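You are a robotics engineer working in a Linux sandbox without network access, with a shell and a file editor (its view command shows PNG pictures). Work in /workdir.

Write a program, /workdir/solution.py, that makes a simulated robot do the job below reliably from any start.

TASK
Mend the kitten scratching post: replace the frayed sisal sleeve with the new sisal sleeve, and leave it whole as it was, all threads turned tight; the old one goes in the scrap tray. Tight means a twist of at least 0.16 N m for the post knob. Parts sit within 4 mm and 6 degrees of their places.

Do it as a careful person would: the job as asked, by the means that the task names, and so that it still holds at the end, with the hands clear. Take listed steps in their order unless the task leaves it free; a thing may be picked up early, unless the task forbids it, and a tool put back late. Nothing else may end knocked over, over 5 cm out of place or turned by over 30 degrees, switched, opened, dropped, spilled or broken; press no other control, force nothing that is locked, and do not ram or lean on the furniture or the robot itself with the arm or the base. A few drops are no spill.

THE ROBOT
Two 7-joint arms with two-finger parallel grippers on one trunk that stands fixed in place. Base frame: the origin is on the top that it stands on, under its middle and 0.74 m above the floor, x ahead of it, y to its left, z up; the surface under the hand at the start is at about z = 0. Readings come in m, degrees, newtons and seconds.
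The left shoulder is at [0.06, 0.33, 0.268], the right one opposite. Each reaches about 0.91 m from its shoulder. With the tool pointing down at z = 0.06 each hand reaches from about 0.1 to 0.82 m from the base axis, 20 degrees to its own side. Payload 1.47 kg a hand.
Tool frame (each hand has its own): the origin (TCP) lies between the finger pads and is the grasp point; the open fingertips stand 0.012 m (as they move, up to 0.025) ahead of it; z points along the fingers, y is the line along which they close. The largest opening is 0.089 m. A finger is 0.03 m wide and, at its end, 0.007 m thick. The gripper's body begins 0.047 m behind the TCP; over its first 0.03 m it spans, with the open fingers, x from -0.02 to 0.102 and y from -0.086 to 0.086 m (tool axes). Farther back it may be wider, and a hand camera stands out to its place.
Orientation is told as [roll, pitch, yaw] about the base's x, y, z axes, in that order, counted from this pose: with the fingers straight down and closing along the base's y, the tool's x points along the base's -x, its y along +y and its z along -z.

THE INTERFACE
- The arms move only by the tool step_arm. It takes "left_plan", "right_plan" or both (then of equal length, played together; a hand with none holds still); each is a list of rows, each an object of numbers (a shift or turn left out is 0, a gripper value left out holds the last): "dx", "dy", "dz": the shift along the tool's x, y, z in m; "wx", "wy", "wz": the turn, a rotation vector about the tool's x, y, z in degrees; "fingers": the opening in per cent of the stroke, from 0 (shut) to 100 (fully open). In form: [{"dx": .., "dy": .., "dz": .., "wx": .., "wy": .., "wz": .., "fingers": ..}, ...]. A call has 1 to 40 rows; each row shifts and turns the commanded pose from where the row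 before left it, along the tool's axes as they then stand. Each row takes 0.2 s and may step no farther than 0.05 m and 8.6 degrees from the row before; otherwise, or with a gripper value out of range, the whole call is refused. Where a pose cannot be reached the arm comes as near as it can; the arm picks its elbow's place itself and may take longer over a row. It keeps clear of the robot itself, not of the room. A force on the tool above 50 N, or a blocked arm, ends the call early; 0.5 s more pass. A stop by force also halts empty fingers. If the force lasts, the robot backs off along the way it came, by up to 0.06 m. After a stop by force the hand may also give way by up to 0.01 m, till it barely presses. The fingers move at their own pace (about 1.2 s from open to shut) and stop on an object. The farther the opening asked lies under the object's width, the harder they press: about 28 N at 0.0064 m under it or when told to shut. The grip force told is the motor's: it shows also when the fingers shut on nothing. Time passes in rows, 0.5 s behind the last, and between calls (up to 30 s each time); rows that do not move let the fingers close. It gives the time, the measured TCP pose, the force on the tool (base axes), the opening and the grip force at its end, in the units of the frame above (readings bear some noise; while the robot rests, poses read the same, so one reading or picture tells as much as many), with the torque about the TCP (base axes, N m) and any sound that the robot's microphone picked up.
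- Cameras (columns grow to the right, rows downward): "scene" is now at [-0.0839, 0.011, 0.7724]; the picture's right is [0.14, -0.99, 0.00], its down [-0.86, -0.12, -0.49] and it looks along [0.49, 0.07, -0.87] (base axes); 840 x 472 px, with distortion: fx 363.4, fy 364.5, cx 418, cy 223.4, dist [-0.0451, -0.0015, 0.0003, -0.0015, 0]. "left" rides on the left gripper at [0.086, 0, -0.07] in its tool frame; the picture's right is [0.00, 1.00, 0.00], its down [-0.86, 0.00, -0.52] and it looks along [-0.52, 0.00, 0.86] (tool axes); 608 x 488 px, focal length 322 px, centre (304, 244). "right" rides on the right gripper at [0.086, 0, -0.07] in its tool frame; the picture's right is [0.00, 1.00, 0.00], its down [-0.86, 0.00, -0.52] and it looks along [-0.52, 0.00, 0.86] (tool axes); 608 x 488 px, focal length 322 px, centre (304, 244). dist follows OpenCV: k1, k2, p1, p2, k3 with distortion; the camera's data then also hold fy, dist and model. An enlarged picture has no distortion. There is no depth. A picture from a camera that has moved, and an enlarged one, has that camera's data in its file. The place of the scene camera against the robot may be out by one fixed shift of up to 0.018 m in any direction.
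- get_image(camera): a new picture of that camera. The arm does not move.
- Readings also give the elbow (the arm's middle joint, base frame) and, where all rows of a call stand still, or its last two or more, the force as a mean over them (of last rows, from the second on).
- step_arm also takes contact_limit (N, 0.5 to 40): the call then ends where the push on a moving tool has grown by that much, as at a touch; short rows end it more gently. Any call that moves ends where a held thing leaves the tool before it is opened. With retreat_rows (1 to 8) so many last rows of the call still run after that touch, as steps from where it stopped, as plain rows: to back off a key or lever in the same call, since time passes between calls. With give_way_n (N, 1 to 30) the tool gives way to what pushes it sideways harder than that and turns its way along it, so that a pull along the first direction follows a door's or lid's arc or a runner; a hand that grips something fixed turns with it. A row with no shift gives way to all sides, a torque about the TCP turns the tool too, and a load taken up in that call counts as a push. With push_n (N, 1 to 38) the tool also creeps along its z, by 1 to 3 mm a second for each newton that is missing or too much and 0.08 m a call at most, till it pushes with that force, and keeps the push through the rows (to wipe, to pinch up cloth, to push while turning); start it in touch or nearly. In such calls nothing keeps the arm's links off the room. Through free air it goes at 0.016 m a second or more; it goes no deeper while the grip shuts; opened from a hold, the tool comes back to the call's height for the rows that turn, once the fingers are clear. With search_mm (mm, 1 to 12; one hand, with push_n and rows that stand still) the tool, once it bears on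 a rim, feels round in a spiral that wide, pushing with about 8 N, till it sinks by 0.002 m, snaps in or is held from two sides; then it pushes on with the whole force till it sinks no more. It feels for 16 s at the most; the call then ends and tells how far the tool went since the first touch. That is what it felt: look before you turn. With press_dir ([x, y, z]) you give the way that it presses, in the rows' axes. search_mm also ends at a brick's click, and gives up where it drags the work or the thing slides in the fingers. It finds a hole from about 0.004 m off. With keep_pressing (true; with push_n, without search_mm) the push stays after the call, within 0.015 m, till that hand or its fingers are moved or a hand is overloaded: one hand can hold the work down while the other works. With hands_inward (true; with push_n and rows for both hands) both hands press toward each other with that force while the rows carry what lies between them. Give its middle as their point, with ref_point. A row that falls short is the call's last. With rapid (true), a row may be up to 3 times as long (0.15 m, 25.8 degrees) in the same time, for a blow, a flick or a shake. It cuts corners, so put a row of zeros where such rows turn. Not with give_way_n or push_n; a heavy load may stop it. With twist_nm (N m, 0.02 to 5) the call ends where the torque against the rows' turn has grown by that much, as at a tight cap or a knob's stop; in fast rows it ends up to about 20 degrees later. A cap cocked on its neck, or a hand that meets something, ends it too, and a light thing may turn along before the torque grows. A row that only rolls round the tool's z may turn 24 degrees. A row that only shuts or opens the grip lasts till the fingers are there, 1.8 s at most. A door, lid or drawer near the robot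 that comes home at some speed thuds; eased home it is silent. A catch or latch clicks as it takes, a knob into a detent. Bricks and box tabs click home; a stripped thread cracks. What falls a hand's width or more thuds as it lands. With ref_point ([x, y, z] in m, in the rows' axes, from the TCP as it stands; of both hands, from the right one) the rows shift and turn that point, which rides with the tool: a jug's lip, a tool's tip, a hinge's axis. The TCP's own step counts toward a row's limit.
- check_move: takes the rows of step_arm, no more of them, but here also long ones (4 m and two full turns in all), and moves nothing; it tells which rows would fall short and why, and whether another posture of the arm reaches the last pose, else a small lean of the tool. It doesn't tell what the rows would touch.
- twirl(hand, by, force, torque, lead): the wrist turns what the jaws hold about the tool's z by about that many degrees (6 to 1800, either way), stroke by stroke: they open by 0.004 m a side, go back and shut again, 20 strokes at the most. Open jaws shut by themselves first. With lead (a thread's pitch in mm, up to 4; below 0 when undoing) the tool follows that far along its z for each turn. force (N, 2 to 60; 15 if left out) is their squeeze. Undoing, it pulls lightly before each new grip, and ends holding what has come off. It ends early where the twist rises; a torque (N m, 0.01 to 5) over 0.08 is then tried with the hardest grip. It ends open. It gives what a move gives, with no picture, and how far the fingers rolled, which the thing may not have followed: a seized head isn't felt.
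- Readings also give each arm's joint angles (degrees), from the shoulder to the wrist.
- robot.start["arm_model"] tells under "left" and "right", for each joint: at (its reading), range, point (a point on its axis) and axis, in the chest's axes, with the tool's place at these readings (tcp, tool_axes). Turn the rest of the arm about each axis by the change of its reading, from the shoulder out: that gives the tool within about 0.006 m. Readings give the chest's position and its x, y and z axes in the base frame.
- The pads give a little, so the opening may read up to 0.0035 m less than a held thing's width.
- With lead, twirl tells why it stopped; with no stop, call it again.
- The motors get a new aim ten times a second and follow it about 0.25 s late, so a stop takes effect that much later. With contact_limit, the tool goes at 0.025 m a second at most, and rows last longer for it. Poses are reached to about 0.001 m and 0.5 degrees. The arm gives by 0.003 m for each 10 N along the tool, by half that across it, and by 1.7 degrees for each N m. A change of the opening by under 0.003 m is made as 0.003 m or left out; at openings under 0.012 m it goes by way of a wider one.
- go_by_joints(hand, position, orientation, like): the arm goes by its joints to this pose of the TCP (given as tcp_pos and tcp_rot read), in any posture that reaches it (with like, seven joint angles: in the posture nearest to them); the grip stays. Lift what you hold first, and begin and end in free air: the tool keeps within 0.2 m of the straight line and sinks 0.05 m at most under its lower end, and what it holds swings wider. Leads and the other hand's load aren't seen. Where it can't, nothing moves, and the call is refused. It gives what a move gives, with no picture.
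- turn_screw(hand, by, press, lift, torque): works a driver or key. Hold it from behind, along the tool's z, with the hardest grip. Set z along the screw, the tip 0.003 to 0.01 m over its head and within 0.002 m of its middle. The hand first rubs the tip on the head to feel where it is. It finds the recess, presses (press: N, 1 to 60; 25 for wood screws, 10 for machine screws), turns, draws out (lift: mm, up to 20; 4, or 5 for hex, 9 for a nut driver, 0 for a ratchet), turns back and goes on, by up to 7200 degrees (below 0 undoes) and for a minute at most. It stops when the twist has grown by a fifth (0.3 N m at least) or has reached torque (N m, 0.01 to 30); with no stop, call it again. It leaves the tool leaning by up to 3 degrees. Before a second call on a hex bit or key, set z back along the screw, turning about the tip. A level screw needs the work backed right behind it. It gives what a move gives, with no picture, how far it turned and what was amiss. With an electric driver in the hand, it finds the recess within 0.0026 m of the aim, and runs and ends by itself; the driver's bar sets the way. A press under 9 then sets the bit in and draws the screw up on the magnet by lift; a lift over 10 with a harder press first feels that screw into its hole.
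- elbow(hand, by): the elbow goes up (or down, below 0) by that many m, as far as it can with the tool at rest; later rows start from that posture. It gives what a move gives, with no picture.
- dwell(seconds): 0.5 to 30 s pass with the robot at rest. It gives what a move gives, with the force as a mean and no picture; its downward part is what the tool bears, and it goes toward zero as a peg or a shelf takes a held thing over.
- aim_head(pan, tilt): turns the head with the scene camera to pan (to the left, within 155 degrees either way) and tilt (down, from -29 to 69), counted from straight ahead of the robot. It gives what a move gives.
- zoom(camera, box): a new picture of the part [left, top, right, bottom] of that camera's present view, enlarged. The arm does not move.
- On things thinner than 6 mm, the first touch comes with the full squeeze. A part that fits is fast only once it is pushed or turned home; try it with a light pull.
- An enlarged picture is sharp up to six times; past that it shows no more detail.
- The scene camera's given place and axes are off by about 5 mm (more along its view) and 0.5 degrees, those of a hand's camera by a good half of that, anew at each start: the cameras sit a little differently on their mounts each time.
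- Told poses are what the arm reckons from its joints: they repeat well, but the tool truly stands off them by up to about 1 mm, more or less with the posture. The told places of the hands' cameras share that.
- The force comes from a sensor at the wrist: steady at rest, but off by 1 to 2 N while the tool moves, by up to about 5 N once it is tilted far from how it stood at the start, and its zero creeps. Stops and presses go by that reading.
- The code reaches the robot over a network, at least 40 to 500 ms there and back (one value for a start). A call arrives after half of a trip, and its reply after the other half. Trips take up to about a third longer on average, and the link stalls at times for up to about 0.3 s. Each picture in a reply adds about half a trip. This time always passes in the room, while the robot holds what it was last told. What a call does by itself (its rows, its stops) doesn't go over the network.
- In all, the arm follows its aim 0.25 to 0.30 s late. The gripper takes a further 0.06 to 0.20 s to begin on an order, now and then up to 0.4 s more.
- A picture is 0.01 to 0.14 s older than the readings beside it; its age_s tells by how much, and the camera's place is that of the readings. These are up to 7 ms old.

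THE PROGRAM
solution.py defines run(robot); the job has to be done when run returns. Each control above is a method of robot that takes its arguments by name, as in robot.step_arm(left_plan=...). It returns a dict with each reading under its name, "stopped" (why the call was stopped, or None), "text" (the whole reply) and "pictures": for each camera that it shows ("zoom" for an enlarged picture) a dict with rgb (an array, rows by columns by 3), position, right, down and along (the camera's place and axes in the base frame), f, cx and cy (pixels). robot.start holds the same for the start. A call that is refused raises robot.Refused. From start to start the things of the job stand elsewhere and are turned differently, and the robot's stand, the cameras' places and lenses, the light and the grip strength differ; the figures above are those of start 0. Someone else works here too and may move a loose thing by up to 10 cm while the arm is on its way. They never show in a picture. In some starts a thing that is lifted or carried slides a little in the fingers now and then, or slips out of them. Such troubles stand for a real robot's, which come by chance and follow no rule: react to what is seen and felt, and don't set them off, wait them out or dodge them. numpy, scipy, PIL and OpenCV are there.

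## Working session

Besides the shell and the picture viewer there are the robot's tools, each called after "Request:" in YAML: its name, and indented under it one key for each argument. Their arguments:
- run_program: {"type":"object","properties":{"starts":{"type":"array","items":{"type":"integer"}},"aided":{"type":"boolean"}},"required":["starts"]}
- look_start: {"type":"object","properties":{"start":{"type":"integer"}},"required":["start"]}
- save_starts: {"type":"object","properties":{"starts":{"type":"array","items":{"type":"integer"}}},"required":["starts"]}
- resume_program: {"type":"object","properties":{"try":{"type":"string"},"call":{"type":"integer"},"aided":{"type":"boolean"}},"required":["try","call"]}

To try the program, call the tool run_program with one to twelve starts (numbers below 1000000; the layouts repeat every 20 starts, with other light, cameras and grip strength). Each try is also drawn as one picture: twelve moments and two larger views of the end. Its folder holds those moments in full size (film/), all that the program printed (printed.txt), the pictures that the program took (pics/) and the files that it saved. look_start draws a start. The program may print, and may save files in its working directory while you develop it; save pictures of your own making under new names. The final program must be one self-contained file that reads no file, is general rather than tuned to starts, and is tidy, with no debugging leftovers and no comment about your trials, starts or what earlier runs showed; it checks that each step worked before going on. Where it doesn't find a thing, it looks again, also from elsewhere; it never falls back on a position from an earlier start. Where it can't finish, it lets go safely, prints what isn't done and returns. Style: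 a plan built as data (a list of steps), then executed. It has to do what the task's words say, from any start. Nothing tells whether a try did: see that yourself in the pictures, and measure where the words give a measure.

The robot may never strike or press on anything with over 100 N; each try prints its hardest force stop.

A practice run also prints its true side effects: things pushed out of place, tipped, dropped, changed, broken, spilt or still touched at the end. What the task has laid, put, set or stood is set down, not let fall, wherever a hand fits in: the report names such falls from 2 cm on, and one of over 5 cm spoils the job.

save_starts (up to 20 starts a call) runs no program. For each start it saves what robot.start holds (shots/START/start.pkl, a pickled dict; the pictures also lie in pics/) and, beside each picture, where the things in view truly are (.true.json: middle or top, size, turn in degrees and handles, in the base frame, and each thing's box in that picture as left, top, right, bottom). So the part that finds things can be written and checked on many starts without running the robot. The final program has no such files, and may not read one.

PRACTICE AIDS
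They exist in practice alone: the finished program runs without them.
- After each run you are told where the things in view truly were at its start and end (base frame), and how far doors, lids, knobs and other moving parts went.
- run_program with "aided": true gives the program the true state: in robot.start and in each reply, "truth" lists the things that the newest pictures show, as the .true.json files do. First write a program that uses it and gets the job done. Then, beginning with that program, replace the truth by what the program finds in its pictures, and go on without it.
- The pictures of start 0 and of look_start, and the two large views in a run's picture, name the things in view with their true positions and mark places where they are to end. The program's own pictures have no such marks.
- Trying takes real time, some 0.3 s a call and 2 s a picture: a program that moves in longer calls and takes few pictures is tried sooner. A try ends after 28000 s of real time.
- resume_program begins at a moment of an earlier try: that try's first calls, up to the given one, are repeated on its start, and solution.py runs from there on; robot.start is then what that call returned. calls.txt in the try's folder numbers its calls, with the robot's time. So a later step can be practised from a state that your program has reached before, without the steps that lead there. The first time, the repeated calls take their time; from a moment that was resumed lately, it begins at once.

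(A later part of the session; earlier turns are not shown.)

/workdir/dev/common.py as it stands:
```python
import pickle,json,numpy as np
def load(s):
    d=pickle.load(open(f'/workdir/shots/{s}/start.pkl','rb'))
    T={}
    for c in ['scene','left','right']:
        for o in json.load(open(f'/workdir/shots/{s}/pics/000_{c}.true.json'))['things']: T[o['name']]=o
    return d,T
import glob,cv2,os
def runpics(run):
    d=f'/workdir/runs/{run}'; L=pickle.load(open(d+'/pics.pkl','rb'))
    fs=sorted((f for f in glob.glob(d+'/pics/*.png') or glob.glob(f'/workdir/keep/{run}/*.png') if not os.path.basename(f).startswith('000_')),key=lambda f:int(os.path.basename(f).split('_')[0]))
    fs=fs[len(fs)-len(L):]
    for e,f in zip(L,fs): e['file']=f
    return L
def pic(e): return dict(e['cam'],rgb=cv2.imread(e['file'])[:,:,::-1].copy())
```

```bash
cd /workdir && sed -n 1,330p src/5_job.py
```

```text
# ------------------------------------------------------------------------------------------------ job

LEAST_LEAN = -40.0
FINGER_TIP = np.array([0.015, 0.0, 0.026])      # its corner in the tool frame
OTHER_LEANS = (0, -20, 15, -40, 30)
WIDE, NARROW = 0.028, 0.014     # how much wider than a part the fingers open
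# For ever tighter places: that margin, the other leans to try, and how much closer than usual the hand may come.
TIGHTER = [(WIDE, (), 0.0), (NARROW, (), 0.0), (NARROW, OTHER_LEANS, 0.003), (0.01, OTHER_LEANS, 0.01),
           (0.01, OTHER_LEANS, 0.02)]
PROBES = [np.zeros(2)] + [size * heading(angle) for size, count in ((1.0, 6), (1.85, 12))
                          for angle in sorted(np.arange(count) * 360 / count, key=lambda angle: abs(wrap(angle, 180)))]


def most_lean(part):
    """Beyond this lean the hand's camera would meet the table beside the part."""
    return max(30.0, part.lean + 15)


def rod_rise(part):
    """How far over its seat a part is clear of the stud."""
    return STUD_TOP + (0.04 if part.lean else 0.03) - part.seat


def viewing_rise(part):
    """From how far over its grasp pose the hand's camera has a good view of the part."""
    return 0.1 if part is NEW else 0.075


def levelled(part, place, floor):
    """The place that the part settles into on a level floor."""
    axis = unit(place.axis * ([0, 0, 1] if abs(place.axis[2]) > 0.7 else [1, 1, 0]))
    turn = Rotation.from_rotvec(np.cross(place.axis, axis)).as_matrix()
    return Place(np.r_[place.xy, floor + half_height(part, axis)], turn @ place.axes)


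def lies_level(place):
    return abs(wrap(place.tilt, 90)) < 3


def grasps(part, place, other_leans=()):
    """Tool poses at which to take the part, each followed by the lean that would then hold it upright."""
    options = []
    either_end = part not in (KNOB, TOY)
    grip = part.grip if part.lean or lies_level(place) else min(part.grip, 0.014)
    for axis in [axis for axis in (place.axis, -place.axis) if axis[2] > -0.4] if either_end else [place.axis]:
        if part is TOY:
            yaws = place.yaw + np.array([0, 180])
        elif norm(axis[:2]) < 0.1:
            yaws = place.yaw + np.arange(0, 360, 18 if other_leans else 45 if part is KNOB else 36)
        else:
            yaws = bearing(axis) + np.array([0, 180])
        for yaw in yaws:
            slope = wrap(np.degrees(np.arctan2(axis[:2] @ heading(yaw), axis[2])) - 30) + 30
            for lean in (np.clip(part.lean - slope, LEAST_LEAN, most_lean(part)), *other_leans):
                tcp = place.centre + grip * (axis if part.lean else -tool_axes(yaw, lean)[:, 2])
                if lean and not part.lean:
                    tips_reach = FINGER_TIP @ abs(tool_axes(yaw, lean)[2])
                    tcp[2] = max(tcp[2], place.z - half_height(part, axis) + tips_reach)
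                options.append([*tcp, yaw, lean, lean + slope])
    return np.array(options)


def pinches(part, place):
    """Tool poses at which to pinch a part in a tight place: the toy arm at an end, one on its side by its faces."""
    if part is TOY:
        points, yaws = place.points(TOY_BALLS * [1, 0, 0.7]), place.yaw + np.array([0, 25, -25])
    elif part.height < STROKE and abs(place.axis[2]) < 0.7:
        upward = unit([0, 0, 1] - place.axis[2] * place.axis)
        points, yaws = [place.centre + part.radius / 2 * upward], bearing(place.axis) + np.array([90])
    else:
        return np.zeros((0, 5))
    return np.array([[*(point - 0.016 * tool_axes(yaw, lean)[:, 2]), yaw, lean]
                     for point in points for yaw, lean in grid(np.r_[yaws, yaws + 180], OTHER_LEANS[:3])])


def unlikeness(poses, other):
    """How much the poses differ from another one; up to 1 is little."""
    return norm(wrap(poses[:, :5] - other) / [0.015, 0.015, 0.015, 15, 15])


class Job:
    """The skills that the steps of the plan use. One arm works at a time while the other one rests."""

    def __init__(self, robot):
        link = Link(robot)
        self.arm, self.other = Arm(link, "right"), Arm(link, "left")
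        self.bench = Bench(link, [self.arm, self.other])
        self.held = None        # the part in the fingers
        self.grasp = None       # its place in the tool frame
        self.grip_width = 0.0   # the opening that it leaves them
        self.first_sight = None  # its place, and the hand's view of it, when the jaws had shut
        self.tried = []         # grasp poses tried since a part was last lifted

    # ---- moving about

    def front(self, opening=None):
        """Balls in the tool frame that cover the fingers and what they hold."""
        if self.held:
            return np.vstack([finger_balls(self.held.width + NARROW), self.grasp.balls(part_balls(self.held))])
        return finger_balls(opening or self.arm.reading("width"))

    def travel(self, goals, rise=0.0, opening=None, drawbacks=0.0, spare=0.0, squeeze=0.0):
        """Go to a pose by rise over the goal that is best, by its route and its drawback; gives that goal.

        A part is carried on a way that is short and low.
        """
        routes = self.arm.routes(goals, rise)
        costs = self.arm.rehearse(routes, self.front(opening), self.bench.blocks(spare), self.other, squeeze)
        if self.held:
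            costs += (norm(np.diff(routes[..., :3], axis=1)) * (2 + 5 * (routes[:, 1:, 2] + routes[:, :-1, 2]))).sum(1)
        costs += np.repeat(drawbacks + 0.3 * RANDOM.random(len(goals)), len(Arm.DETOURS))
        for _ in range(20):
            best = np.argmin(costs)
            if not np.isfinite(costs[best]):
                break
            if self.arm.can_take(routes[best]):
                self.arm.way_back = []
                self.arm.move(*routes[best, 1:-1], speed=0.15 if self.held else 0.22, opening=opening)
                self.arm.way_back = routes[best, -2::-1]
                return routes[best, -1]
            costs[(routes[:, -1] == routes[best, -1]).all(1)] += 1
            costs[best] = np.inf
        raise NoWay(f"the {self.arm.side} arm has no clear way")

    def rest(self):
        """Take the working arm aside, out of the other's way and of the scene camera's view."""
        places = [self.arm.shoulder + 0.38 * heading(angle * np.sign(self.arm.shoulder[1])) for angle in (50, 60)]
        if norm(self.arm.aim.xy - places).min() > 0.01:
            goals = [pose(xy, 0.48, self.arm.easy_yaw(xy)) for xy in places]
            try:
                self.travel(goals)
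            except NoWay:
                way_back, self.arm.way_back = self.arm.way_back, []
                self.arm.move(*way_back, speed=0.1)
                self.travel(goals)
        if self.arm.twisted:
            self.arm.untwist()

    def change_arms(self):
        self.rest()
        self.arm, self.other = self.other, self.arm

    def efforts(self, arm, goals, rise, opening, spare=0.0, squeeze=0.0):
        """For each goal, the cost of this arm's best route to it with an empty hand."""
        costs = arm.rehearse(arm.routes(goals, rise), finger_balls(opening), self.bench.blocks(spare), squeeze=squeeze)
        return costs.reshape(len(goals), -1).min(1)

    def reach(self, goals, rise=0.0, opening=STROKE, onward=None, drawbacks=0.0, squeeze=0.0):
        """Like travel, with the arm that better suits the goals and the onward poses that are to follow."""
        if self.arm.twisted:
            self.rest()
        costs, extras = {self.arm: 0.0, self.other: 0.5}, {}
        for arm in costs:
            extras[arm] = drawbacks
            if onward:
                turns = abs(arm.unwound(goals)[:, 3:4] - arm.unwound(onward)[:, 3])
                extras[arm] = drawbacks + (self.efforts(arm, onward, 0.2, opening) + (turns / 110) ** 2).min(1, initial=50)
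            costs[arm] += (self.efforts(arm, goals, rise, opening, squeeze=squeeze) + extras[arm]).min()
        for arm in sorted(costs, key=costs.get):
            if np.isfinite(costs[arm]):
                if arm is not self.arm:
                    self.change_arms()
                try:
                    return self.travel(goals, rise, opening, extras[arm], squeeze=squeeze)
                except NoWay:
                    continue
        raise NoWay("neither arm has a clear way")

    def lower(self, goal, beyond=0.0, speed=0.025):
        """Go down to the goal, and by beyond past it, or until a touch; gives how far over the goal that ends."""
        self.arm.move(raised(goal, -beyond), speed=speed, touch=TOUCH_N)
        return self.arm.aim.z - goal[2]

    def slide(self, z, speed):
        """Let the held part down along the rod, giving way sideways, to z or till it rests; gives the way left."""
        for _ in range(6):
            before = self.arm.aim.z
            touched = self.arm.move(at_height(self.arm.pose, z), speed=speed, touch=SEAT_N, give_way=GIVE_WAY_N)
            if not touched or before - self.arm.aim.z < 0.0015:
                break
        return self.arm.aim.z - z

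    def rise(self, least=0.0):
        """Go straight up until the fingers and their load are over whatever stands beneath them."""
        front, blocks = self.front(), self.bench.blocks()
        lowest = (self.arm.aim.points(front[:, :3])[:, 2] - front[:, 3]).min()
        top = blocks[outside(self.arm.aim.centre, blocks) < 0.02, -1].max(initial=TRAY.top)
        way = max(top + (0.032 if self.held in (OLD, NEW) else 0.012) - lowest, least)
        if way > 0.002:
            self.arm.move(raised(self.arm.pose, way), speed=0.06)

    def hover(self, goal):
        """Shift, at the present height, to right over the goal."""
        self.arm.move(at_height(goal, self.arm.aim.z), speed=0.06)

    # ---- looking

    def look_over(self):
        self.bench.look_over(self.arm, self.arm.tool.balls(self.front()))

    def confirm(self, part):
        """With the hand over the part, see where it is; a round part on the rod is wherever the post is."""
        if part in self.bench.stack:
            self.look_over()
            if part is not TOY and self.bench.places[part].tilt < 1:
                return True
        return self.bench.confirm(part, self.arm)

    def find(self, part):
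        """A part whose place is not known is looked for from more and more sides."""
        if part in self.bench.places:
            return
        self.rest()
        views, finds = [self.bench.eyes.scene()], []
        for xy in self.bench.lookouts(part):
            try:
                self.reach([pose(xy, 0.36 + self.bench.overhang, yaw, -20) for yaw in range(0, 360, 30)])
            except NoWay:
                continue
            views.append(self.bench.eyes.hand(self.arm))
            if finds:
                self.look_over()
            if len(views) > 2:
                finds.append(self.bench.search(part, views, xy))
            if best_of(finds)[1] > SURE:
                break
        place, score = best_of(finds)
        if score < LIKELY / 2:
            self.bench.doubts.clear()
            raise Trouble(f"the {part.name} is nowhere to be seen")
        self.bench.note(part, place)
        self.bench.overhang = 0.0

    # ---- taking parts up

    def tries(self, goals):
        """How often each grasp pose has been tried."""
        return sum((unlikeness(goals, tried) < 1.5 for tried in self.tried), np.zeros(len(goals)))

    def reach_over(self, part, onward):
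        """Bring a hand over the part; gives the grasp pose.

        In a tight place the fingers open less, the hand leans any way, and it may come closer to low things.
        """
        place, on_post, rise = self.bench.places[part], part in self.bench.stack, viewing_rise(part)
        if on_post:
            rise = max(rod_rise(part) + self.bench.seat(part).z - place.z, min(rod_rise(part), rise))
        for margin, leans, squeeze in TIGHTER:
            if leans:
                self.rest()
            goals = grasps(part, place, () if on_post else leans)[:, :5]
            if leans or self.tries(goals).max() < 2:
                with suppress(NoWay):
                    return self.reach(goals, rise, part.width + margin, onward, 10 * self.tries(goals), squeeze=squeeze)
        print('  NOWAY', part.name)  # DEV
        raise NoWay(f"no hand gets at the {part.name}")

    def close_in(self, part, goal, kind):
        """From over the goal, look again and go down round the part; gives the grasp of this kind, if it got there."""
        on_post = part in self.bench.stack
        self.tried.append(goal)
        if self.confirm(part):
            options = kind(part, self.bench.places[part])
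            changes = unlikeness(options, goal)
            if (changes < 1).any():
                option = options[np.argmin(changes)]
                self.hover(option[:5])
                if self.lower(option[:5]) < 0.005 and (on_post or self.bench.stays(part, self.arm)):
                    return option
                self.rise(0.05)
        return None

    def approach(self, part, onward=None):
        """Put the open fingers round the part; gives the lean at which they would hold it upright."""
        for failures in range(7):
            self.find(part)
            if failures == 3 and self.pull_clear(part):
                continue
            try:
                if part is TOY and self.bench.places[part].tilt > 50:
                    self.tip_upright()
                    continue
                option = self.close_in(part, self.reach_over(part, onward), partial(grasps, other_leans=OTHER_LEANS))
                if option is not None:
                    return option[5]
            except NoWay:
                if not self.pull_clear(part):
                    self.bench.doubt(part)
        if part in self.bench.places:
            self.bench.doubt(part)
        raise Trouble(f"the fingers do not get round the {part.name}")

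    def tip_upright(self):
        """Push the toy arm that lies on its side over, so that it stands on its underside."""
        place = self.bench.places[TOY]
        away = -unit(place.axis[:2])
        goals = np.array([pose(place.xy - 0.042 * away, place.z + 0.034, place.yaw + turn) for turn in (0, 180)])
        if abs(place.tilt - TOY_ON_SIDE) > 10 or self.tries(goals).any():
            raise NoWay(f"the {TOY.name} has no room to tip over")
        goal = self.reach(goals, 0.05, 0.013, squeeze=0.004)
        self.tried.append(goal)
        self.bench.forget(TOY)
        if self.lower(goal) < 0.004:
            self.arm.move(pose(place.xy + 0.025 * away, *goal[2:]), speed=0.02, touch=TOUCH_N)
        self.rise(0.05)

    def pull_clear(self, part):
        """Pinch a part that lies in a tight place and put it down on a free spot; tells whether a hand got at it."""
        goals, width = pinches(part, self.bench.places[part]), 0.036 if part is TOY else part.height
        if not len(goals) or part in self.bench.stack:
            return False
        for margin, _, squeeze in TIGHTER:
            with suppress(NoWay):
                goal = self.reach(goals, viewing_rise(part), width + margin, None, 10 * self.tries(goals), squeeze)
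                break
        else:
            print('  NOPINCH', part.name)  # DEV
            return False
        print('  PINCH', part.name)  # DEV
        if self.close_in(part, goal, pinches) is not None:
            self.arm.fingers(0.0)
            self.hold(part, self.arm.tool.inverse() @ self.bench.doubt(part), max(self.arm.reading("width"), 0.015))
            spots = self.bench.free_spots(part)
            goals = [at_height(self.carrying(spot[:2], 0.0, spot[2], goal[4]), 0.02) for spot in spots]
            self.lower(self.travel(goals, 0.08, drawbacks=20 * spots[:, 3], spare=0.015))
            self.release(self.arm.aim @ self.grasp)
        return True

    def check_grip(self):
        if abs(self.arm.reading("width") - self.grip_width) > 0.0045 or self.arm.reading("grasp_force") < 8:
```

```bash
cd /workdir && sed -n 330,640p src/5_job.py
```

```text
        if abs(self.arm.reading("width") - self.grip_width) > 0.0045 or self.arm.reading("grasp_force") < 8:
            raise Slipped(f"the fingers do not hold the {self.held.name}")

    def hold(self, part, grasp, width):
        """Lift the part that the fingers have shut on, at this width and with this place in the tool frame."""
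        self.held, self.grasp, self.grip_width = part, grasp, width
        self.check_grip()
        self.bench.doubts.clear()
        self.first_sight = self.arm.tool @ grasp, self.bench.eyes.hand(self.arm)
        self.rise()

    def lift(self, part, upright):
        """Lift the part, which the fingers have taken across its round body."""
        place = self.bench.doubt(part)
        turn = place.yaw - self.arm.pose[3] if part is TOY else 0.0
        axes = tool_axes(0.0, upright).T @ Place.at((0, 0), 0, turn).axes
        self.hold(part, Place((self.arm.tool.inverse() @ place).centre * [1, 0, 1], axes), part.width + 0.001)
        self.check_hold()
        self.rise()
        self.tried.clear()

    def check_hold(self):
        """Feel and see how the part now sits in the fingers."""
        self.check_grip()
        self.grasp = self.bench.in_hand(self.held, self.grasp, self.first_sight, self.arm)

    def pick(self, part, onward=None):
        """Take the part up; tells whether it lay level, so that its place in the fingers is well known."""
        upright = self.approach(part, onward)
        level = lies_level(self.bench.places[part])
        self.arm.fingers(part.width - 0.009)
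        self.lift(part, upright)
        return level

    def take(self, part, onward):
        """End with the part held the way it is mounted. One that lay wrong is set down better and taken anew."""
        for _ in range(6):
            if self.pick(part, onward) and self.holds_well():
                return
            self.park()
        raise Trouble(f"the {part.name} does not come to sit well in the fingers")

    def upright_lean(self):
        """The lean at which the held part stands upright."""
        return np.degrees(np.arctan2(-self.grasp.axis[0], -self.grasp.axis[2]))

    def holds_well(self):
        return abs(self.upright_lean() - self.held.lean) < 10 and abs(norm(self.grasp.centre) - self.held.grip) < 0.012

    # ---- putting parts down

    def carrying(self, xy, floor, yaw, lean):
        """The tool pose at which the held part rests at this place."""
        turned = Place(np.zeros(3), tool_axes(yaw, lean)) @ self.grasp
        return pose(xy - turned.xy, floor + half_height(self.held, turned.axis) - turned.z, yaw, lean)

    def release(self, place):
        """Let go of the part, which rests at this place, and draw the hand off."""
        part, self.held = self.held, None
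        self.bench.note(part, place)
        self.arm.fingers(part.width + NARROW)
        self.rise(0.0 if part in self.bench.stack else viewing_rise(part))
        if not self.confirm(part):
            raise Trouble(f"the {part.name} did not stay where it was put")

    def set_down(self, goal, floor):
        if self.lower(raised(goal, 0.01)) > 0.004 or self.lower(goal, 0.012, speed=0.01) < -0.011:
            self.check_grip()
            raise Trouble(f"the {self.held.name} did not come to rest at the right height")
        self.release(levelled(self.held, self.arm.aim @ self.grasp, floor))

    def park(self):
        """Set the held part down on a free spot: upright or, where the hand can't lean so far, a quarter turn off.

        A squat part that is set down somewhat aslant settles by itself.
        """
        part, upright = self.held, self.upright_lean()
        slack = 180 if part is TOY else 27 if part.height < part.width else 6
        slope = next(slope for slope in (0, 90, -90, 180)
                     if LEAST_LEAN - slack < wrap(upright - slope) < most_lean(part) + slack)
        lean = np.clip(wrap(upright - slope), LEAST_LEAN - 6, most_lean(part) + 6)
        spots = self.bench.free_spots(part)
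        goals = [self.carrying(spot[:2], 0.0, spot[2], lean) for spot in spots]
        drawbacks = 20 * spots[:, 3]
        if slope:
            regrasps = [pose(spot[:2] + part.grip * heading(yaw), 0.03, yaw, LEAST_LEAN)
                        for spot, yaw in zip(spots, spots[:, 2] + 90 - slope)]
            drawbacks += np.minimum(self.efforts(self.arm, regrasps, 0.075, part.width + WIDE, spare=0.005), 100)
        self.set_down(self.travel(goals, 0.06, drawbacks=drawbacks, spare=0.015), 0.0)

    def lay_in_tray(self, part):
        """Lay a sleeve lengthwise in the scrap tray."""
        tray, turns = self.bench.places[TRAY], grid([0, 180], [0, -9, 9, -18, 18]).sum(1)
        self.pick(part, [pose(tray.xy + part.grip * heading(yaw), 0.05, yaw, part.lean - 90) for yaw in tray.yaw + turns])
        for _ in range(3):
            lean = self.upright_lean() - 90
            goal = self.travel([self.carrying(tray.xy, TRAY_FLOOR, yaw, lean) for yaw in tray.yaw + turns], 0.075)
            self.check_hold()
            self.look_over()
            tray = self.bench.places[TRAY]
            off = self.carrying(tray.xy, TRAY_FLOOR, goal[3], self.upright_lean() - 90) - goal
            if norm(off[:3]) < 0.004 and abs(off[4]) < 3 and abs(wrap(goal[3] - tray.yaw, 180)) < 20:
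                return self.set_down(goal, TRAY_FLOOR)
        raise Trouble(f"the {part.name} is out of line with the tray")

    def thread_on(self, part):
        """Take the part over the post and let it down till it is seated, feeling round for the rod if need be."""
        foot = self.bench.places[FOOT]
        yaws = self.bench.seat(part).yaw + np.arange(0, 360, 180 if part is TOY else 36)
        self.take(part, [pose(foot.xy, part.seat + part.height / 2 + part.grip, yaw, part.lean) for yaw in yaws])

        def seated(yaw):
            turn = (Place(np.zeros(3), tool_axes(0.0, self.upright_lean())) @ self.grasp).yaw
            z = part.seat + (THREAD_LENGTH if part is KNOB else 0.0)
            return self.carrying(self.bench.places[FOOT].xy, z, yaw - turn, self.upright_lean())

        if part is KNOB:
            yaws = self.arm.easy_yaw(foot.xy) + np.array([-20, 0, 20])
        goal = self.travel([seated(yaw) for yaw in yaws], rod_rise(part), drawbacks=(0, 20) if part is TOY else 0)
        self.check_hold()
        self.look_over()
        goal = min((seated(yaw) for yaw in yaws), key=lambda option: abs(wrap(option[3] - goal[3])))
        if norm(goal[:2] - self.arm.aim.xy) > 0.02 or not self.holds_well():
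            raise Trouble(f"the {part.name} is out of line with the post")
        self.hover(goal)
        self.feel_for_rod(raised(goal, THREAD_LENGTH if part is KNOB else ROD_TOP - part.seat))
        if part is not KNOB:
            self.slide(min(goal[2] + 0.006, self.arm.aim.z), 0.025)
            if self.slide(goal[2] - 0.015, 0.008) - 0.015 > (0.02 if part.lean else 0.005):
                raise Trouble(f"the {part.name} sticks on the rod")
        print('  seated', round(1000 * (self.arm.aim.z - goal[2]), 1))  # DEV
        self.check_grip()

    def feel_for_rod(self, on_tip):
        """From over the pose where the held part meets the tip of the rod or stud, try round until it goes on."""
        self.lower(raised(on_tip, 0.003))
        for probe in PROBES:
            shift = (0.0018 if self.held is KNOB else 0.0035) * norm(probe) * heading(on_tip[3] + bearing(probe))
            shifted = pose(on_tip[:2] + shift, *on_tip[2:])
            self.hover(shifted)
            if self.held is KNOB:
                left = self.lower(raised(shifted, -0.009), speed=0.008)
            else:
                left = self.slide(on_tip[2] - (0.02 if self.held.lean else 0.011), 0.01)
            if left < 0.005:
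                return
            self.check_grip()
            self.arm.move(raised(self.arm.pose, 0.004), speed=0.02)
        raise Trouble(f"the {self.held.name} does not find the rod")

    def twirl(self, way, torque, reason):
        """Turn the knob until the robot stops, which has to be for this reason; gives the number of turns."""
        turns = 0.0
        for _ in range(7):
            stopped = self.arm.act("twirl", hand=self.arm.side, by=1800 * way, force=20, torque=torque,
                                   lead=way * THREAD_PITCH_MM)
            turns += abs(self.arm.link.now.get("fingers rolled", 0.0)) / 360
            if reason in stopped:
                return turns
            if stopped:
                raise Trouble(f"turning the post knob: {stopped}")
        raise Trouble("the post knob turns without end")

    # ---- steps; each can be begun again after a trouble

    def survey(self):
        self.withdraw()
        self.bench.survey(self.bench.eyes.glance())

    def calibrate(self):
        """Look at the toy arm's balls from two sides and heights with each hand, to learn how the cameras sit."""
        self.withdraw()
        self.look_over()
        post = self.bench.places[FOOT].xy
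        views = [self.bench.eyes.closer(np.r_[post, 0.1], 0.25)]
        for _ in range(2):
            self.change_arms()
            for z, turn in ((0.44, -90), (0.33, -90), (0.33, 90), (0.44, 90)):
                try:
                    self.travel([pose(post, z, self.arm.easy_yaw(post) + turn)], opening=STROKE)
                except NoWay:
                    continue
                views.append(self.bench.eyes.hand(self.arm))
        self.bench.calibrate(views)

    def unscrew(self, part):
        self.find(part)
        if part not in self.bench.stack:
            return self.lay_aside(part)
        upright = self.approach(part)
        self.twirl(-1, LOOSEN_NM, "come off")
        self.bench.note(part, Place.at(self.arm.tool.xy, self.arm.tool.z - part.grip))
        self.lift(part, upright)
        self.park()

    def lay_aside(self, part):
        self.find(part)
        if part in self.bench.stack or self.bench.in_tray(part):
            self.pick(part, [pose(spot, 0.03, spot[2]) for spot in self.bench.free_spots(part)[:72:3]])
            self.park()

    def scrap(self, part):
        self.find(part)
        if not self.bench.lies_in_tray(part):
            self.lay_in_tray(part)
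            self.look_over()
        if not self.bench.lies_in_tray(part):
            raise Trouble(f"the {part.name} does not lie in the tray")

    def mount(self, part):
        self.thread_on(part)
        self.release(self.bench.seat(part))
        if part is TOY and self.bench.toy_askew > 2.5:
            raise Trouble(f"the {part.name} sits askew")

    def screw_on(self, part):
        self.find(part)
        if part in self.bench.stack:
            self.unscrew(part)
        if self.bench.toy_askew > 2.5:
            self.mount(TOY)
        self.thread_on(part)
        self.held = None
        self.bench.note(part, self.bench.seat(part))
        advance = self.twirl(1, TIGHT_NM, "rose to the torque") * THREAD_PITCH_MM / 1000
        self.rise()
        self.look_over()
        if advance < THREAD_LENGTH / 2 or self.bench.over_seat(part, self.arm) > THREAD_LENGTH - 0.002:
            raise Trouble(f"the {part.name} has jammed above its seat")
        if self.confirm(TOY) and self.bench.toy_askew > 5:
            raise Trouble(f"the {TOY.name} has turned with the {part.name}")

    def withdraw(self):
        self.change_arms()
        self.change_arms()

    def make_safe(self):
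        """After a trouble: set down what is still held, if need be right beneath the hand, and lift that clear."""
        try:
            if self.held:
                self.check_grip()
                self.rise()
                self.check_hold()
                self.park()
        except Trouble as trouble:
            if self.held and not isinstance(trouble, Slipped):
                self.lower(at_height(self.arm.pose, 0.02))
        if self.held:
            self.bench.lose(self.held, self.arm.aim.xy)
            self.held = None
        if self.arm.reading("width") < 0.06:
            self.arm.fingers(self.arm.reading("width") + 0.03)
        self.rise()
        self.rest()


# ----------------------------------------------------------------------------------------------- plan

PLAN = [
    ("find the post, the tray and the leaflet", Job.survey),
    ("measure the post and the cameras", Job.calibrate),
    ("find the new sleeve", Job.find, NEW),
    ("unscrew the post knob and lay it aside", Job.unscrew, KNOB),
    ("lay the toy arm aside", Job.lay_aside, TOY),
    ("lay the brush ring aside", Job.lay_aside, BRUSH),
    ("lay the oak ring aside", Job.lay_aside, OAK),
    ("lay the frayed sleeve in the scrap tray", Job.scrap, OLD),
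    ("put the new sleeve on", Job.mount, NEW),
    ("put the oak ring back", Job.mount, OAK),
    ("put the brush ring back", Job.mount, BRUSH),
    ("put the toy arm back", Job.mount, TOY),
    ("screw the post knob on tight", Job.screw_on, KNOB),
    ("take the hands clear", Job.withdraw),
]
ATTEMPTS = 5


def attempt(job, title, skill, *arguments):
    """Run a skill; tells whether it worked."""
    try:
        skill(job, *arguments)
    except Trouble as trouble:
        print(f"{title}: {trouble}")
        return False
    return True


def run(robot):
    job = Job(robot)
    for index, step in enumerate(PLAN):
        for _ in range(ATTEMPTS):
            if attempt(job, *step):
                break
            attempt(job, "let go safely", Job.make_safe)
        else:
            attempt(job, *PLAN[-1])
            print("Not done: " + "; ".join(title for title, *_ in PLAN[index:]))
            return
    print("The scratching post is mended.")
```

```bash
cd /workdir && cat dev/build.sh dev/marks.py dev/droploop.py dev/v_eps.py dev/w_eps.py; ls keep runs | head -60; cat /tmp/eps029.txt | head -80
```

```text
#!/bin/bash
# build.sh final | dev [extra files] | raw files...
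cd /workdir
m=$1; shift
if [ $m = final ]; then cat src/*.py | grep -v "# DEV$" > solution.py; exit; fi
if [ $m = dev ]; then cat src/*.py "$@" > solution.py; else cat "$@" > solution.py; fi
python3 -c "
import pickle; print('\n_STRIP=True\n_ARM_MODEL=',pickle.load(open('shots/0/start.pkl','rb'))['arm_model'])" >> solution.py
cat dev/spy.py >> solution.py; python3 -m py_compile solution.py

_att=attempt
def attempt(job,title,*a): print('==',title,job.arm.link.now['t']); SPY.tag=title; return _att(job,title,*a)
def _tagged(cls,name):
    f=getattr(cls,name)
    def g(s,*a,**k):
        old=SPY.tag; SPY.tag=name+(' '+a[0].name if a and hasattr(a[0],'name') else '')
        try: return f(s,*a,**k)
        finally: SPY.tag=old
    setattr(cls,name,g)
for _n in ('confirm','in_hand','search','look_over'): _tagged(Bench,_n)
for _n in ('find','lift','calibrate','survey'): _tagged(Job,_n)

# drop loop (dev): carry each part to over the post, drop it on the way, recover it
_mv=Arm.move; _arm=[None]
def _move(s,*route,**k):
    j,_arm[0]=_arm[0],None
    if j:
        P=s.path(route,.03,8.,True); P=P[:1+int(min(_RNG.uniform(.1,1.15),1)*len(P))]
        for i in range(0,len(P),40): s.act('step_arm',**{s.side+'_plan':s.rows(P[i:i+40])})
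        s.fingers(j.held.width+.008); s.fingers(j.held.width-.009); print('  DROP',j.held.name,np.round(s.aim.centre,3)); raise Slipped('dropped on purpose')
    return _mv(s,*route,**k)
Arm.move=_move
_TN={KNOB:'post knob',TOY:'toy arm',BRUSH:'grooming brush ring',OAK:'oak ring',OLD:'frayed sisal sleeve',NEW:'new sisal sleeve'}
def _tru(p): t=SPY.T[_TN[p]]; return t['centre'],t['yaw'],t.get('tilt')
def _drop(job,part):
    t=job.bench.places[TRAY]; job.take(part,[pose(t.xy+.05*heading(y),.05,y,-25) for y in t.yaw+np.array([0,180])] if part is OLD else None); xy=job.bench.places[FOOT].xy+_RNG.normal(0,.004,2); _arm[0]=job
    tray=job.bench.places[TRAY]
    try:
        if part is OLD: job.travel([job.carrying(tray.xy,TRAY_FLOOR,tray.yaw+y,job.upright_lean()-90) for y in (0,180,18,-18,162,198)],.075)
        job.travel([job.carrying(xy,part.seat,y,job.upright_lean()) for y in range(0,360,30)],rod_rise(part))
    except Slipped: job.make_safe()
    finally: _arm[0]=None
def _recover(job,part):
    job.find(part); print('  LAY',part.name,*_tru(part)); job.take(part,None); print('  GOT',part.name,*_tru(part)); job.park()
def _do(job,*step,n=3):
    for _ in range(n):
        if attempt(job,*step): return True
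        attempt(job,'let go safely',Job.make_safe)
def run(robot):
    global _RNG
    _RNG=np.random.default_rng(int(np.asarray(robot.start['pictures']['scene']['rgb'],int).sum())+_SEED)
    job=Job(robot)
    for i,step in enumerate(PLAN[:13]):
        for _ in range(_DROPS.get(i,0)):
            part=step[2]
            if not(_do(job,'drop '+part.name,_drop,part) and _do(job,'recover '+part.name,_recover,part,n=2)): print('LOST',part.name,*_tru(part)); return
        if i<12 and not _do(job,*step): return
_SEED=3
_DROPS={7:1,8:2,9:1,10:1,11:2,12:3}
exec(open('/workdir/dev/eps.py').read())
E=[o for f in sorted(glob.glob('/workdir/dev/setups/eps_*.pkl')) for o in pickle.load(open(f,'rb'))]
for k in map(int,sys.argv[2:]):
    o=E[k]; L,b,p,S,H=stage(o); b.last_seen[p]=np.zeros(2); T=Place(*o['place']); out=[]
    for n in map(int,sys.argv[1].split(',')):
        t0=time.time()
        with quiet() as q: pl,sc=b.search(p,[S]+H[:n],H[:n][-1].camera.xy)
        out.append('%s%.2f %.0fmm %.0f° %.0fs'%('' if norm(pl.centre-T.centre)<.008 else 'X',sc,1000*norm(pl.centre-T.centre),np.degrees(np.arccos(min(1,abs(pl.axis@T.axis)))),time.time()-t0))
    print(k,p.name[:3],' | '.join(out),flush=True)
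exec(open('/workdir/dev/eps.py').read())
import textwrap
src=open('/workdir/src/2_arm.py').read()
s=textwrap.dedent(src[src.index('    def rehearse'):src.index('    def routes')]).replace('    return np.where(possible','    self.why=(gap,margin,gaps[0],margins[0],len(front))\n    return np.where(possible'); exec(s); Arm.rehearse=rehearse
def why(a,goals,rise,front,b,sq=0):
    R=a.routes(goals,rise); c=a.rehearse(R,front,b.blocks(),[x for x in ARMS if x is not a][0],sq); gap,mar,g0,m0,n=a.why; out=[]; D=len(Arm.DETOURS)
    for k,g in enumerate(goals):
        sl=slice(k*D,k*D+D)
        if np.isfinite(c[sl]).any(): out.append('%d/%d:OK%.0f'%(wrap(g[3]),g[4],c[sl].min())); continue
        bad=(gap[sl]<=np.minimum(.002,g0[sl]-.002)); bm=mar[sl]<=np.minimum(4,m0[sl]-1); j=np.argmin(bad.sum(1)+bm.sum(1))
        out.append('%d/%d:'%(wrap(g[3]),g[4])+','.join([('f%d'%q if q<n else 'h%d'%(q-n))+'=%d'%(1000*gap[sl][j,q]) for q in sorted(np.nonzero(bad[j])[0],key=lambda q:gap[sl][j,q])][:1]+['J%d'%(q+1) for q in np.nonzero(bm[j])[0]]))
    print(' ',a.side[0],*out)
E=[o for f in sorted(glob.glob('/workdir/dev/setups/eps_*.pkl')) for o in pickle.load(open(f,'rb'))]
if sys.argv[0].endswith('w_eps.py'):
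  for k in map(int,sys.argv[1:]):
    o=E[k]; L,b,p,S,H=stage(o); pl=Place(*o['place']); b.note(p,pl); LINK.now=L[o['scene']]['now']; print(k,p.name,pl.centre,pl.axis)
    for a in ARMS: a.aim=a.tool
    for a in ARMS:
        if p is not TOY or pl.tilt<50: why(a,grasps(p,pl,OTHER_LEANS)[:,:5],viewing_rise(p),finger_balls(p.width+NARROW-.004),b,.02)
        if len(pinches(p,pl)): why(a,pinches(p,pl),viewing_rise(p),finger_balls((.036 if p is TOY else p.height)+NARROW),b,.02)
keep:
028_start10
028_start13
028_start16
028_start18
028_start2
028_start5
028_start6
028_start9
029_start0
029_start1
029_start11
029_start12
029_start3
029_start4
029_start7
029_start8

runs:
002_start0
003_start0
004_start0
005_start0
006_start0
007_start1
008_start0
008_start2
008_start3
008_start4
008_start5
008_start9
009_start0
009_start10
009_start3
009_start4
009_start5
009_start6
009_start7
009_start9
010_start1
010_start2
010_start9
011_start1
011_start2
011_start9
012_start10
012_start3
012_start4
012_start6
013_start3
014_start3
015_start0
015_start1
015_start5
015_start9
016_start0
016_start1
016_start9
017_start0
017_start2
0 0 toy [.418, -.283, .02] 0 fit 12mm 3 .52 | .37 .59 .57
1 0 fra [.352, -.117, .056] 77 fit 1mm 78 .37 | .27 .47 .36
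2 0 fra [.424, -.012, .075] 0 fit 1mm 1 .44 | .39 .48 .42
3 0 fra [.423, .058, .075] 0 fit 1mm 0 .41 | .37 .36 .29 .42 .45 .47 .42
4 0 new [.312, .05, .302] 24 fit 1mm 23 .43 | .40 .41 .44
5 0 new [.419, .075, .075] 0 fit 1mm 0 .48 | .40 .44 .56
6 0 oak [.419, -.147, .008] 180 fit 2mm 174 .41 | .26 .47 .46
7 0 bru [.253, .003, .047] 180 fit 2mm 178 .51 | .48 .48 .54
8 0 toy [.394, .045, .035] 104 fit 13mm 103 .49 | .45 .36 .57
9 0 toy [.411, -.269, .017] 120 fit 13mm 118 .31 | .46 .31 .17
10 0 toy [.434, -.311, .02] 0 fit 12mm 0 .52 | .36 .56 .61
11 0 toy [.421, -.184, .038] 87 fit 13mm 87 .31 | .29 .23 .39 -.20
12 0 toy [.419, -.313, .017] 120 fit 13mm 114 .08 | -.15 .24 .28 -.20 .06 -.20 -.20
13 1 fra [.467, .02, .033] 85 fit 3mm 85 .22 | .08 .30 .22 .20 .26 .22 .00
14 11 fra [.282, -.127, .04] 90 fit 3mm 90 .58 | .40 .66 .63
15 11 fra [.424, .075, .075] 180 fit 1mm 179 .42 | .44 .34 .44
16 12 fra [.29, .041, .302] 23 fit 0mm 23 .44 | .45 .42 .42
17 12 fra [.439, .077, .075] 0 fit 1mm 0 .42 | .32 .39 .35 .49 .47 .35 .47
18 12 fra [.437, -.074, .075] 0 fit 2mm 0 .40 | .25 .32 .48 .16 .38 .51 .35
19 12 fra [.433, .078, .075] 0 fit 2mm 0 .40 | .39 .33 .42 .35 .42 .34 .43
20 12 new [.227, .263, .036] 90 fit 2mm 90 .36 | .26 .47 .41 .38 -.20 .33 .35
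21 12 new [.289, .07, .107] 180 fit 6mm 179 .54 | .45 .54 .38
22 12 oak [.326, .118, .04] 0 fit 1mm 3 .61 | .57 .61 .60
23 12 oak [.433, .217, .008] 0 fit 4mm 5 .48 | .50 .41 .49
24 12 bru [.302, .074, .255] 47 fit 3mm 49 .39 | .40 .37 .37
25 12 toy [.34, -.408, .017] 120 fit 13mm 117 .37 | .26 .49 .32
26 12 toy [.342, -.453, .02] 0 fit 16mm 2 .38 | -.00 .61 .61
27 12 toy [.278, -.347, .017] 120 fit 14mm 116 .04 | -.13 .14 .29 -.20 .08 -.20 -.20
28 3 fra [.287, .01, .058] 76 fit 1mm 78 .46 | .36 .48 .50
29 3 fra [.375, .135, .075] 0 fit 1mm 0 .41 | .33 .44 .34 .45 .51 .31 .41
30 3 fra [.37, -.015, .075] 0 fit 1mm 0 .43 | .36 .46 .43 .06
31 4 fra [.29, -.101, .058] 105 fit 1mm 105 .45 | .42 .48 .40
32 4 fra [.427, -.123, .051] 110 fit 1mm 111 .36 | .37 .24 .44
33 4 new [.29, .069, .107] 0 fit 2mm 0 .47 | .34 .49 .54
34 4 new [.345, .048, .107] 0 fit 1mm 0 .46 | .31 .56 .49
35 4 oak [.308, .005, .04] 0 fit 1mm 3 .60 | .50 .61 .64
36 4 bru [.288, -.176, .04] 90 fit 1mm 92 .36 | .37 .29 .31
37 4 toy [.282, .068, .254] 22 fit 13mm 22 .53 | .56 .44 .55
38 4 toy [.29, .078, .254] 21 fit 12mm 21 .45 | .50 .44 .35
39 4 pos [.325, .034, .046] 0 fit 2mm 3 .44 | .24 .15 .43
40 7 fra [.355, -.068, .056] 77 fit 1mm 77 .35 | .26 .39 .38
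41 7 fra [.29, -.201, .027] 90 fit 1mm 88 .32 | .20 .38 .34 -.20
42 7 fra [.228, -.2, .026] 90 fit 2mm 91 .31 | .31 .28 .29 -.20 .28 .26 .25
43 8 fra [.411, .022, .031] 92 fit 1mm 87 .25 | .16 .20 .19 .29 .29 .25 .01
44 8 fra [.415, .021, .029] 92 fit 3mm 90 .26 | .13 .32 .19 .04 .29 .16 .21
```

```bash
cd /workdir && cat dev/eps.py dev/sh2.py dev/ed2.py; cat dev/ln.sh dev/c.sh; ls dev
```

```text
# episodes of searching, from runs: eps.py pattern -> /tmp/eps_<pattern>.pkl
exec(open('/workdir/dev/vlib.py').read())
NAMES={t.name:t for t in (BOARD,FOOT,TRAY,LEAFLET,*PARTS)}
def bench(run):
    f='/workdir/dev/setups/%s.pkl'%run; os.makedirs('/workdir/dev/setups',exist_ok=True)
    if not os.path.exists(f):
        L,b=setup2(run); pickle.dump(({t.name:(p.centre,p.axes) for t,p in b.places.items()},{n:(p.centre,p.axes) for n,p in b.eyes.mounts.items()},b.eyes.casts),open(f,'wb'))
    P,M,C=pickle.load(open(f,'rb')); b=Bench(LINK,ARMS); b.places={NAMES[n]:Place(*p) for n,p in P.items()}; b.eyes.mounts.update({n:Place(*p) for n,p in M.items()}); b.eyes.casts=C
    L=runpics(run); b.as_found=view([e for e in L if e['tag'].startswith('find the post')][-1],b.eyes)
    return L,b
def episodes(run):
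    L=runpics(run); out=[]
    for i,e in enumerate(L):
        if e['tag'].startswith('find ') and e['tag'][5:] in NAMES:
            p=NAMES[e['tag'][5:]]
            if e['args']['camera']=='scene' and 'box' not in e['args']: out.append(dict(run=run,part=p.name,scene=i,hands=[],zooms=[]))
            elif out: out[-1]['zooms' if 'box' in e['args'] else 'hands'].append(i); out[-1]['t']=e['truth'][TRUE[p]]
    keep=[]
    for o in out:
        if o['hands'] and o['hands'][-1]<310 and not(keep and keep[-1]['part']==o['part'] and norm(np.subtract(keep[-1]['t']['centre'],o['t']['centre']))<.004): keep.append(o)
    return keep
def stage(o):
    L,b=bench(o['run']); p=NAMES[o['part']]; sync(b,L[o['hands'][-1]]); b.forget(p)
    return L,b,p,view(L[o['scene']],b.eyes),[view(L[i],b.eyes) for i in o['hands']]
if __name__=='__main__' and sys.argv[0].endswith('eps.py'):
    E=[]
    for run in allruns(sys.argv[1]):
        for o in episodes(run):
            L,b,p,S,H=stage(o); c=o['t']['centre']; g=grid(np.arange(0,360,8),[o['t']['tilt']],np.arange(0,180,10) if p is TOY else [0])
            G=Place.at(c[:2],c[2],g[:,0],g[:,1])@Place.at((0,0),-.0125*(p is TOY),g[:,2])
            pl,sc=locate(b.matcher(p,H+[S]),G,(.002,.002,.002,3,3,3)); o['place']=(pl.centre,pl.axes); E.append(o)
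            print(len(E)-1,run[9:],p.name[:3],c,o['t']['tilt'],'fit %.0fmm %d %.2f |'%(1000*norm(pl.centre-c),pl.tilt,sc),*['%.2f'%matcher(p,[v])(pl[None],FINE)[0] for v in [S]+H],flush=True)
    pickle.dump(E,open('/workdir/dev/setups/eps_%s.pkl'%sys.argv[1],'wb'))
# sh2.py run:idx ... -> /tmp/m.png   (idx may be Lnnn = last picture before that log line)
import sys,re; sys.path.insert(0,'/workdir/dev')
from common import *
def index(run,i):
    if i[0]!='L': return int(i)
    return int(re.findall(r' pic(\d+) ','\n'.join(open(f'/workdir/runs/{run}/log.txt').read().split('\n')[:int(i[1:])]))[-1])
if __name__=='__main__':
    ims=[]
    for a in sys.argv[1:]:
        r,I=a.split(':'); L=runpics(r)
        for i in I.split(','):
            im=cv2.resize(cv2.imread(L[index(r,i)]['file']),(500,400),interpolation=cv2.INTER_AREA); cv2.putText(im,f'{r[9:]}:{index(r,i)}',(3,16),0,.6,(0,255,255),2); ims.append(im)
    while len(ims)>3 and len(ims)%3: ims.append(0*ims[0])
    cv2.imwrite('/tmp/m.png',np.vstack([np.hstack(ims[i:i+3]) for i in range(0,len(ims),3)]))
import re
def sub(f,a,b):
    f='/workdir/src/'+f; s=open(f).read(); assert s.count(a)==1,(s.count(a),a); open(f,'w').write(s.replace(a,b))
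def between(f,a,z,b):
    f='/workdir/src/'+f; s=open(f).read(); assert s.count(a)==1,(s.count(a),a); i=s.index(a); j=s.index(z,i); open(f,'w').write(s[:i]+b+s[j:])
B,J,A='4_bench.py','5_job.py','2_arm.py'
#!/bin/bash
# ln.sh run from to [q]: compact log lines (q keeps joints)
sed -n "$2,$3p" /workdir/runs/$1/log.txt | grep -v "check every\|^  recheck\|^  over [lps].*[0-9] $" | { [ -n "$4" ] && cat || sed 's/ q \[[^]]*\]//'; } | sed "s/^ *//; s/step_ //; s/ t[0-9.]* / /; s/, /,/g; s/\b0\././g; s/stopped in row [0-9]* ([a-z]* hand): //; s/{'camera': '\(.\)[a-z]*'}/\1/; s/ stops so far.*N//; s/the //g; s/  */ /g" | cut -c1-170
#!/bin/bash
# c.sh run from to : one-line story (s search, C confirm, T touch)
sed -n "$2,$3p" /workdir/runs/$1/log.txt | grep -v " pic[0-9]" | grep "search\|confirm\|PINCH\|RAKE\|NOWAY\|TOUCH\|^[a-z]\|LAY\|GOT\|LOST" | sed 's/^ *//; s/toy arm //; s/new sleeve //; s/post knob //; s/oak ring //; s/brush ring //; s/frayed sleeve //; s/the //g; s/\b0\././g; s/  */ /g; s/#[0-9]* step_ \(.\) t[0-9.]* \(\[[^]]*\]\).*TOUCH.*/T\2/; s/search/s/; s/confirm/C/; s/\([0-9][0-9][0-9]\)[0-9]/\1/g; s/\[ /[/; s/ \]/]/; s/, / /g; s/\([0-9]\)\.[0-9]$/\1/' | paste -s -d'|'
aided_job.py
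build.sh
c.sh
carry_test.py
common.py
droploop.py
drops.py
ed.py
ed2.py
eps.py
ev.sh
ev2.py
fake.py
fakeall.sh
fakewhy.py
keep.sh
kin0.py
lg.sh
lib0.py
ln.sh
marks.py
mont.py
mounts.pkl
parks.py
replay.py
setup_018_start11.pkl
setup_018_start19.pkl
setup_018_start4.pkl
setup_018_start7.pkl
setup_019_start21.pkl
setup_019_start23.pkl
setup_019_start25.pkl
setup_019_start27.pkl
setup_019_start28.pkl
setup_019_start30.pkl
setup_019_start32.pkl
setup_019_start33.pkl
setup_019_start34.pkl
setup_019_start36.pkl
setup_019_start37.pkl
setup_019_start38.pkl
setup_020_start0.pkl
setup_020_start12.pkl
setup_020_start14.pkl
setup_020_start19.pkl
setup_020_start3.pkl
setup_020_start4.pkl
setup_020_start7.pkl
setup_020_start9.pkl
setups
sh2.py
show.py
sm.sh
spy.py
src_021
src_022
src_old
st.sh
study.py
t1.py
topview.py
truth_bench.py
v_bench.py
v_calib.py
v_cast.py
v_colours.py
v_confirm.py
v_eps.py
v_hand.py
v_reach.py
v_search2.py
v_survey.py
vlib.py
w_eps.py
why.py
```

```bash
cd /workdir && cat dev/vlib.py | head -70; cat > /tmp/a.py <<'E'
import sys; sys.argv=['x']
exec(open('/workdir/dev/eps.py').read())
E=[o for f in sorted(glob.glob('/workdir/dev/setups/eps_*.pkl')) for o in pickle.load(open(f,'rb'))]
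for k in (37,52): o=E[k]; print(o['run'],o['scene'],o['hands'],o['t'])
E
python3 /tmp/a.py
```

```text
import sys,glob; sys.path.insert(0,'/workdir/dev')
from common import *; from mont import mont
np.set_printoptions(suppress=True,precision=3,linewidth=200)
for f in sorted(glob.glob('/workdir/src/*.py')): exec(compile(open(f).read(),f,'exec'))
TRUE={KNOB:'post knob',TOY:'toy arm',BRUSH:'grooming brush ring',OAK:'oak ring',OLD:'frayed sisal sleeve',NEW:'new sisal sleeve',TRAY:'scrap tray inside',LEAFLET:'scratching post leaflet'}
class _R: start=load(0)[0]
LINK=Link(_R); ARMS=[Arm(LINK,h) for h in('right','left')]
def view(e,eyes):
    LINK.now=e['now']; return View(e['args']['camera'],pic(e),eyes or Eyes(LINK,ARMS))
def true(e,p):
    t=e['truth'][TRUE[p]]; c=t.get('centre',t.get('top')); tilt=t.get('tilt',0)
    return Place.at(c[:2],c[2]-.0125*(p is TOY) if isinstance(p,Part) else p.top,t['yaw']+(90 if p is TRAY else 0),90*round(tilt/90))
def bgr(e):
    p=pic(e); im=p['rgb'][:,:,::-1].copy()
    if 'dist' in p: im=cv2.undistort(im,np.array([[p['f'],0,p['cx']-.5],[0,p['fy'],p['cy']-.5],[0,0,1]]),p['dist'])
    return im
import pickle
MOUNTS={r:{n:nudge(x) for n,x in m.items()} for r,m in pickle.load(open('/workdir/dev/mounts.pkl','rb')).items()}
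def draw(im,v,th,pl,col=(0,255,255),k=1,o=(0,0)):
    for line,w in outline(th,pl[None],v.camera.centre):
        px,d=v.project(line); w=np.broadcast_to(w,(1,line.shape[1]-1))[0]; m=(px[0,1:]+px[0,:-1])/2; s=v.sees(m[None],d[:,1:])[0]
        for a,ww,ss in zip(m,w,s):
            if ww>.05 and abs(a).max()<3000: cv2.circle(im,tuple(np.round(16*((a-o+.5)*k-.5)).astype(int)),24,col if ss else (255,0,0),-1,cv2.LINE_AA,4)
    return im
def crop(e,v,th,*pls,size=400,text=''):
    px=np.vstack([v.project(l)[0][0] for l,w in outline(th,pls[0][None],v.camera.centre)]); im=bgr(e); px=np.clip(px,0,im.shape[1::-1])
    c=(px.min(0)+px.max(0))/2; r=max(np.ptp(px,axis=0).max()*.58,12); o=np.round(c-r); k=size/(2*r)
    out=cv2.warpAffine(im,np.array([[k,0,(.5-o[0])*k-.5],[0,k,(.5-o[1])*k-.5]]),(size,size),flags=cv2.INTER_CUBIC)
    for pl,col in zip(pls,[(0,255,255),(255,0,255)]): draw(out,v,th,pl,col,k,o)
    cv2.putText(out,text,(3,14),0,.5,(0,0,0),3); cv2.putText(out,text,(3,14),0,.5,(255,255,255),1); return out
import io,contextlib,time
@contextlib.contextmanager
def quiet():
    b=io.StringIO()
    with contextlib.redirect_stdout(b): yield b
def setup(run):
    L=runpics(run); b=Bench(LINK,ARMS); M=b.eyes
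    S=[view(e,M) for e in L if e['args']['camera']=='scene'][:2]; H=[view(e,M) for e in L if e['tag'] in('hand','calib')][:8]
    with quiet() as b.said: b.survey(S[:1]); b.arms=[a for a in ARMS if any(h.name==a.side for h in H)]; b.calibrate(H+S); b.arms=ARMS
    return L,b,H,S
def setup2(run):
    L=runpics(run); b=Bench(LINK,ARMS); M=b.eyes
    with quiet() as b.said:
        b.survey([view(e,M) for e in L if e['tag'].startswith(('find the post','survey'))][-1]); b.calibrate([view(e,M) for e in L if e['tag'].startswith(('measure','calibrate'))])
    return L,b
def setup3(run):
    f='/tmp/setup_%s.pkl'%run; things={t.name:t for t in (BOARD,FOOT,TRAY,LEAFLET,KNOB,TOY,BRUSH,OAK,OLD,NEW)}
    if not os.path.exists(f):
        L,b=setup2(run); pickle.dump(({t.name:(p.centre,p.axes) for t,p in b.places.items()},{n:(p.centre,p.axes) for n,p in b.eyes.mounts.items()}),open(f,'wb'))
    P,M=pickle.load(open(f,'rb')); b=Bench(LINK,ARMS); b.places={things[n]:Place(*p) for n,p in P.items()}; b.eyes.mounts.update({n:Place(*p) for n,p in M.items()})
    return runpics(run),b
def allruns(*pats): return sorted(os.path.basename(r) for p in pats for r in glob.glob('/workdir/runs/'+p+'*'))
PARTS=(KNOB,TOY,BRUSH,OAK,OLD,NEW)
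def sync(b,e):
    for p in PARTS:
        if TRUE[p] in e['truth']: b.note(p,true(e,p))
029_start0 237 [238, 239, 240, 243, 246, 249] {'name': 'toy arm', 'centre': [0.419, -0.313, 0.017], 'size': [0.16, 0.046, 0.04], 'yaw': -148.0, 'tilt': 120, 'foot_top_z': [-0.013, 0.047]}
029_start12 254 [255, 256, 257, 260, 263, 266] {'name': 'toy arm', 'centre': [0.278, -0.347, 0.017], 'size': [0.16, 0.046, 0.04], 'yaw': 1.0, 'tilt': 120, 'foot_top_z': [-0.013, 0.047]}
```

```bash
cd /workdir && python3 dev/sh2.py 029_start0:237,238,239 029_start12:254,255,256
```

```text
(no output)
```

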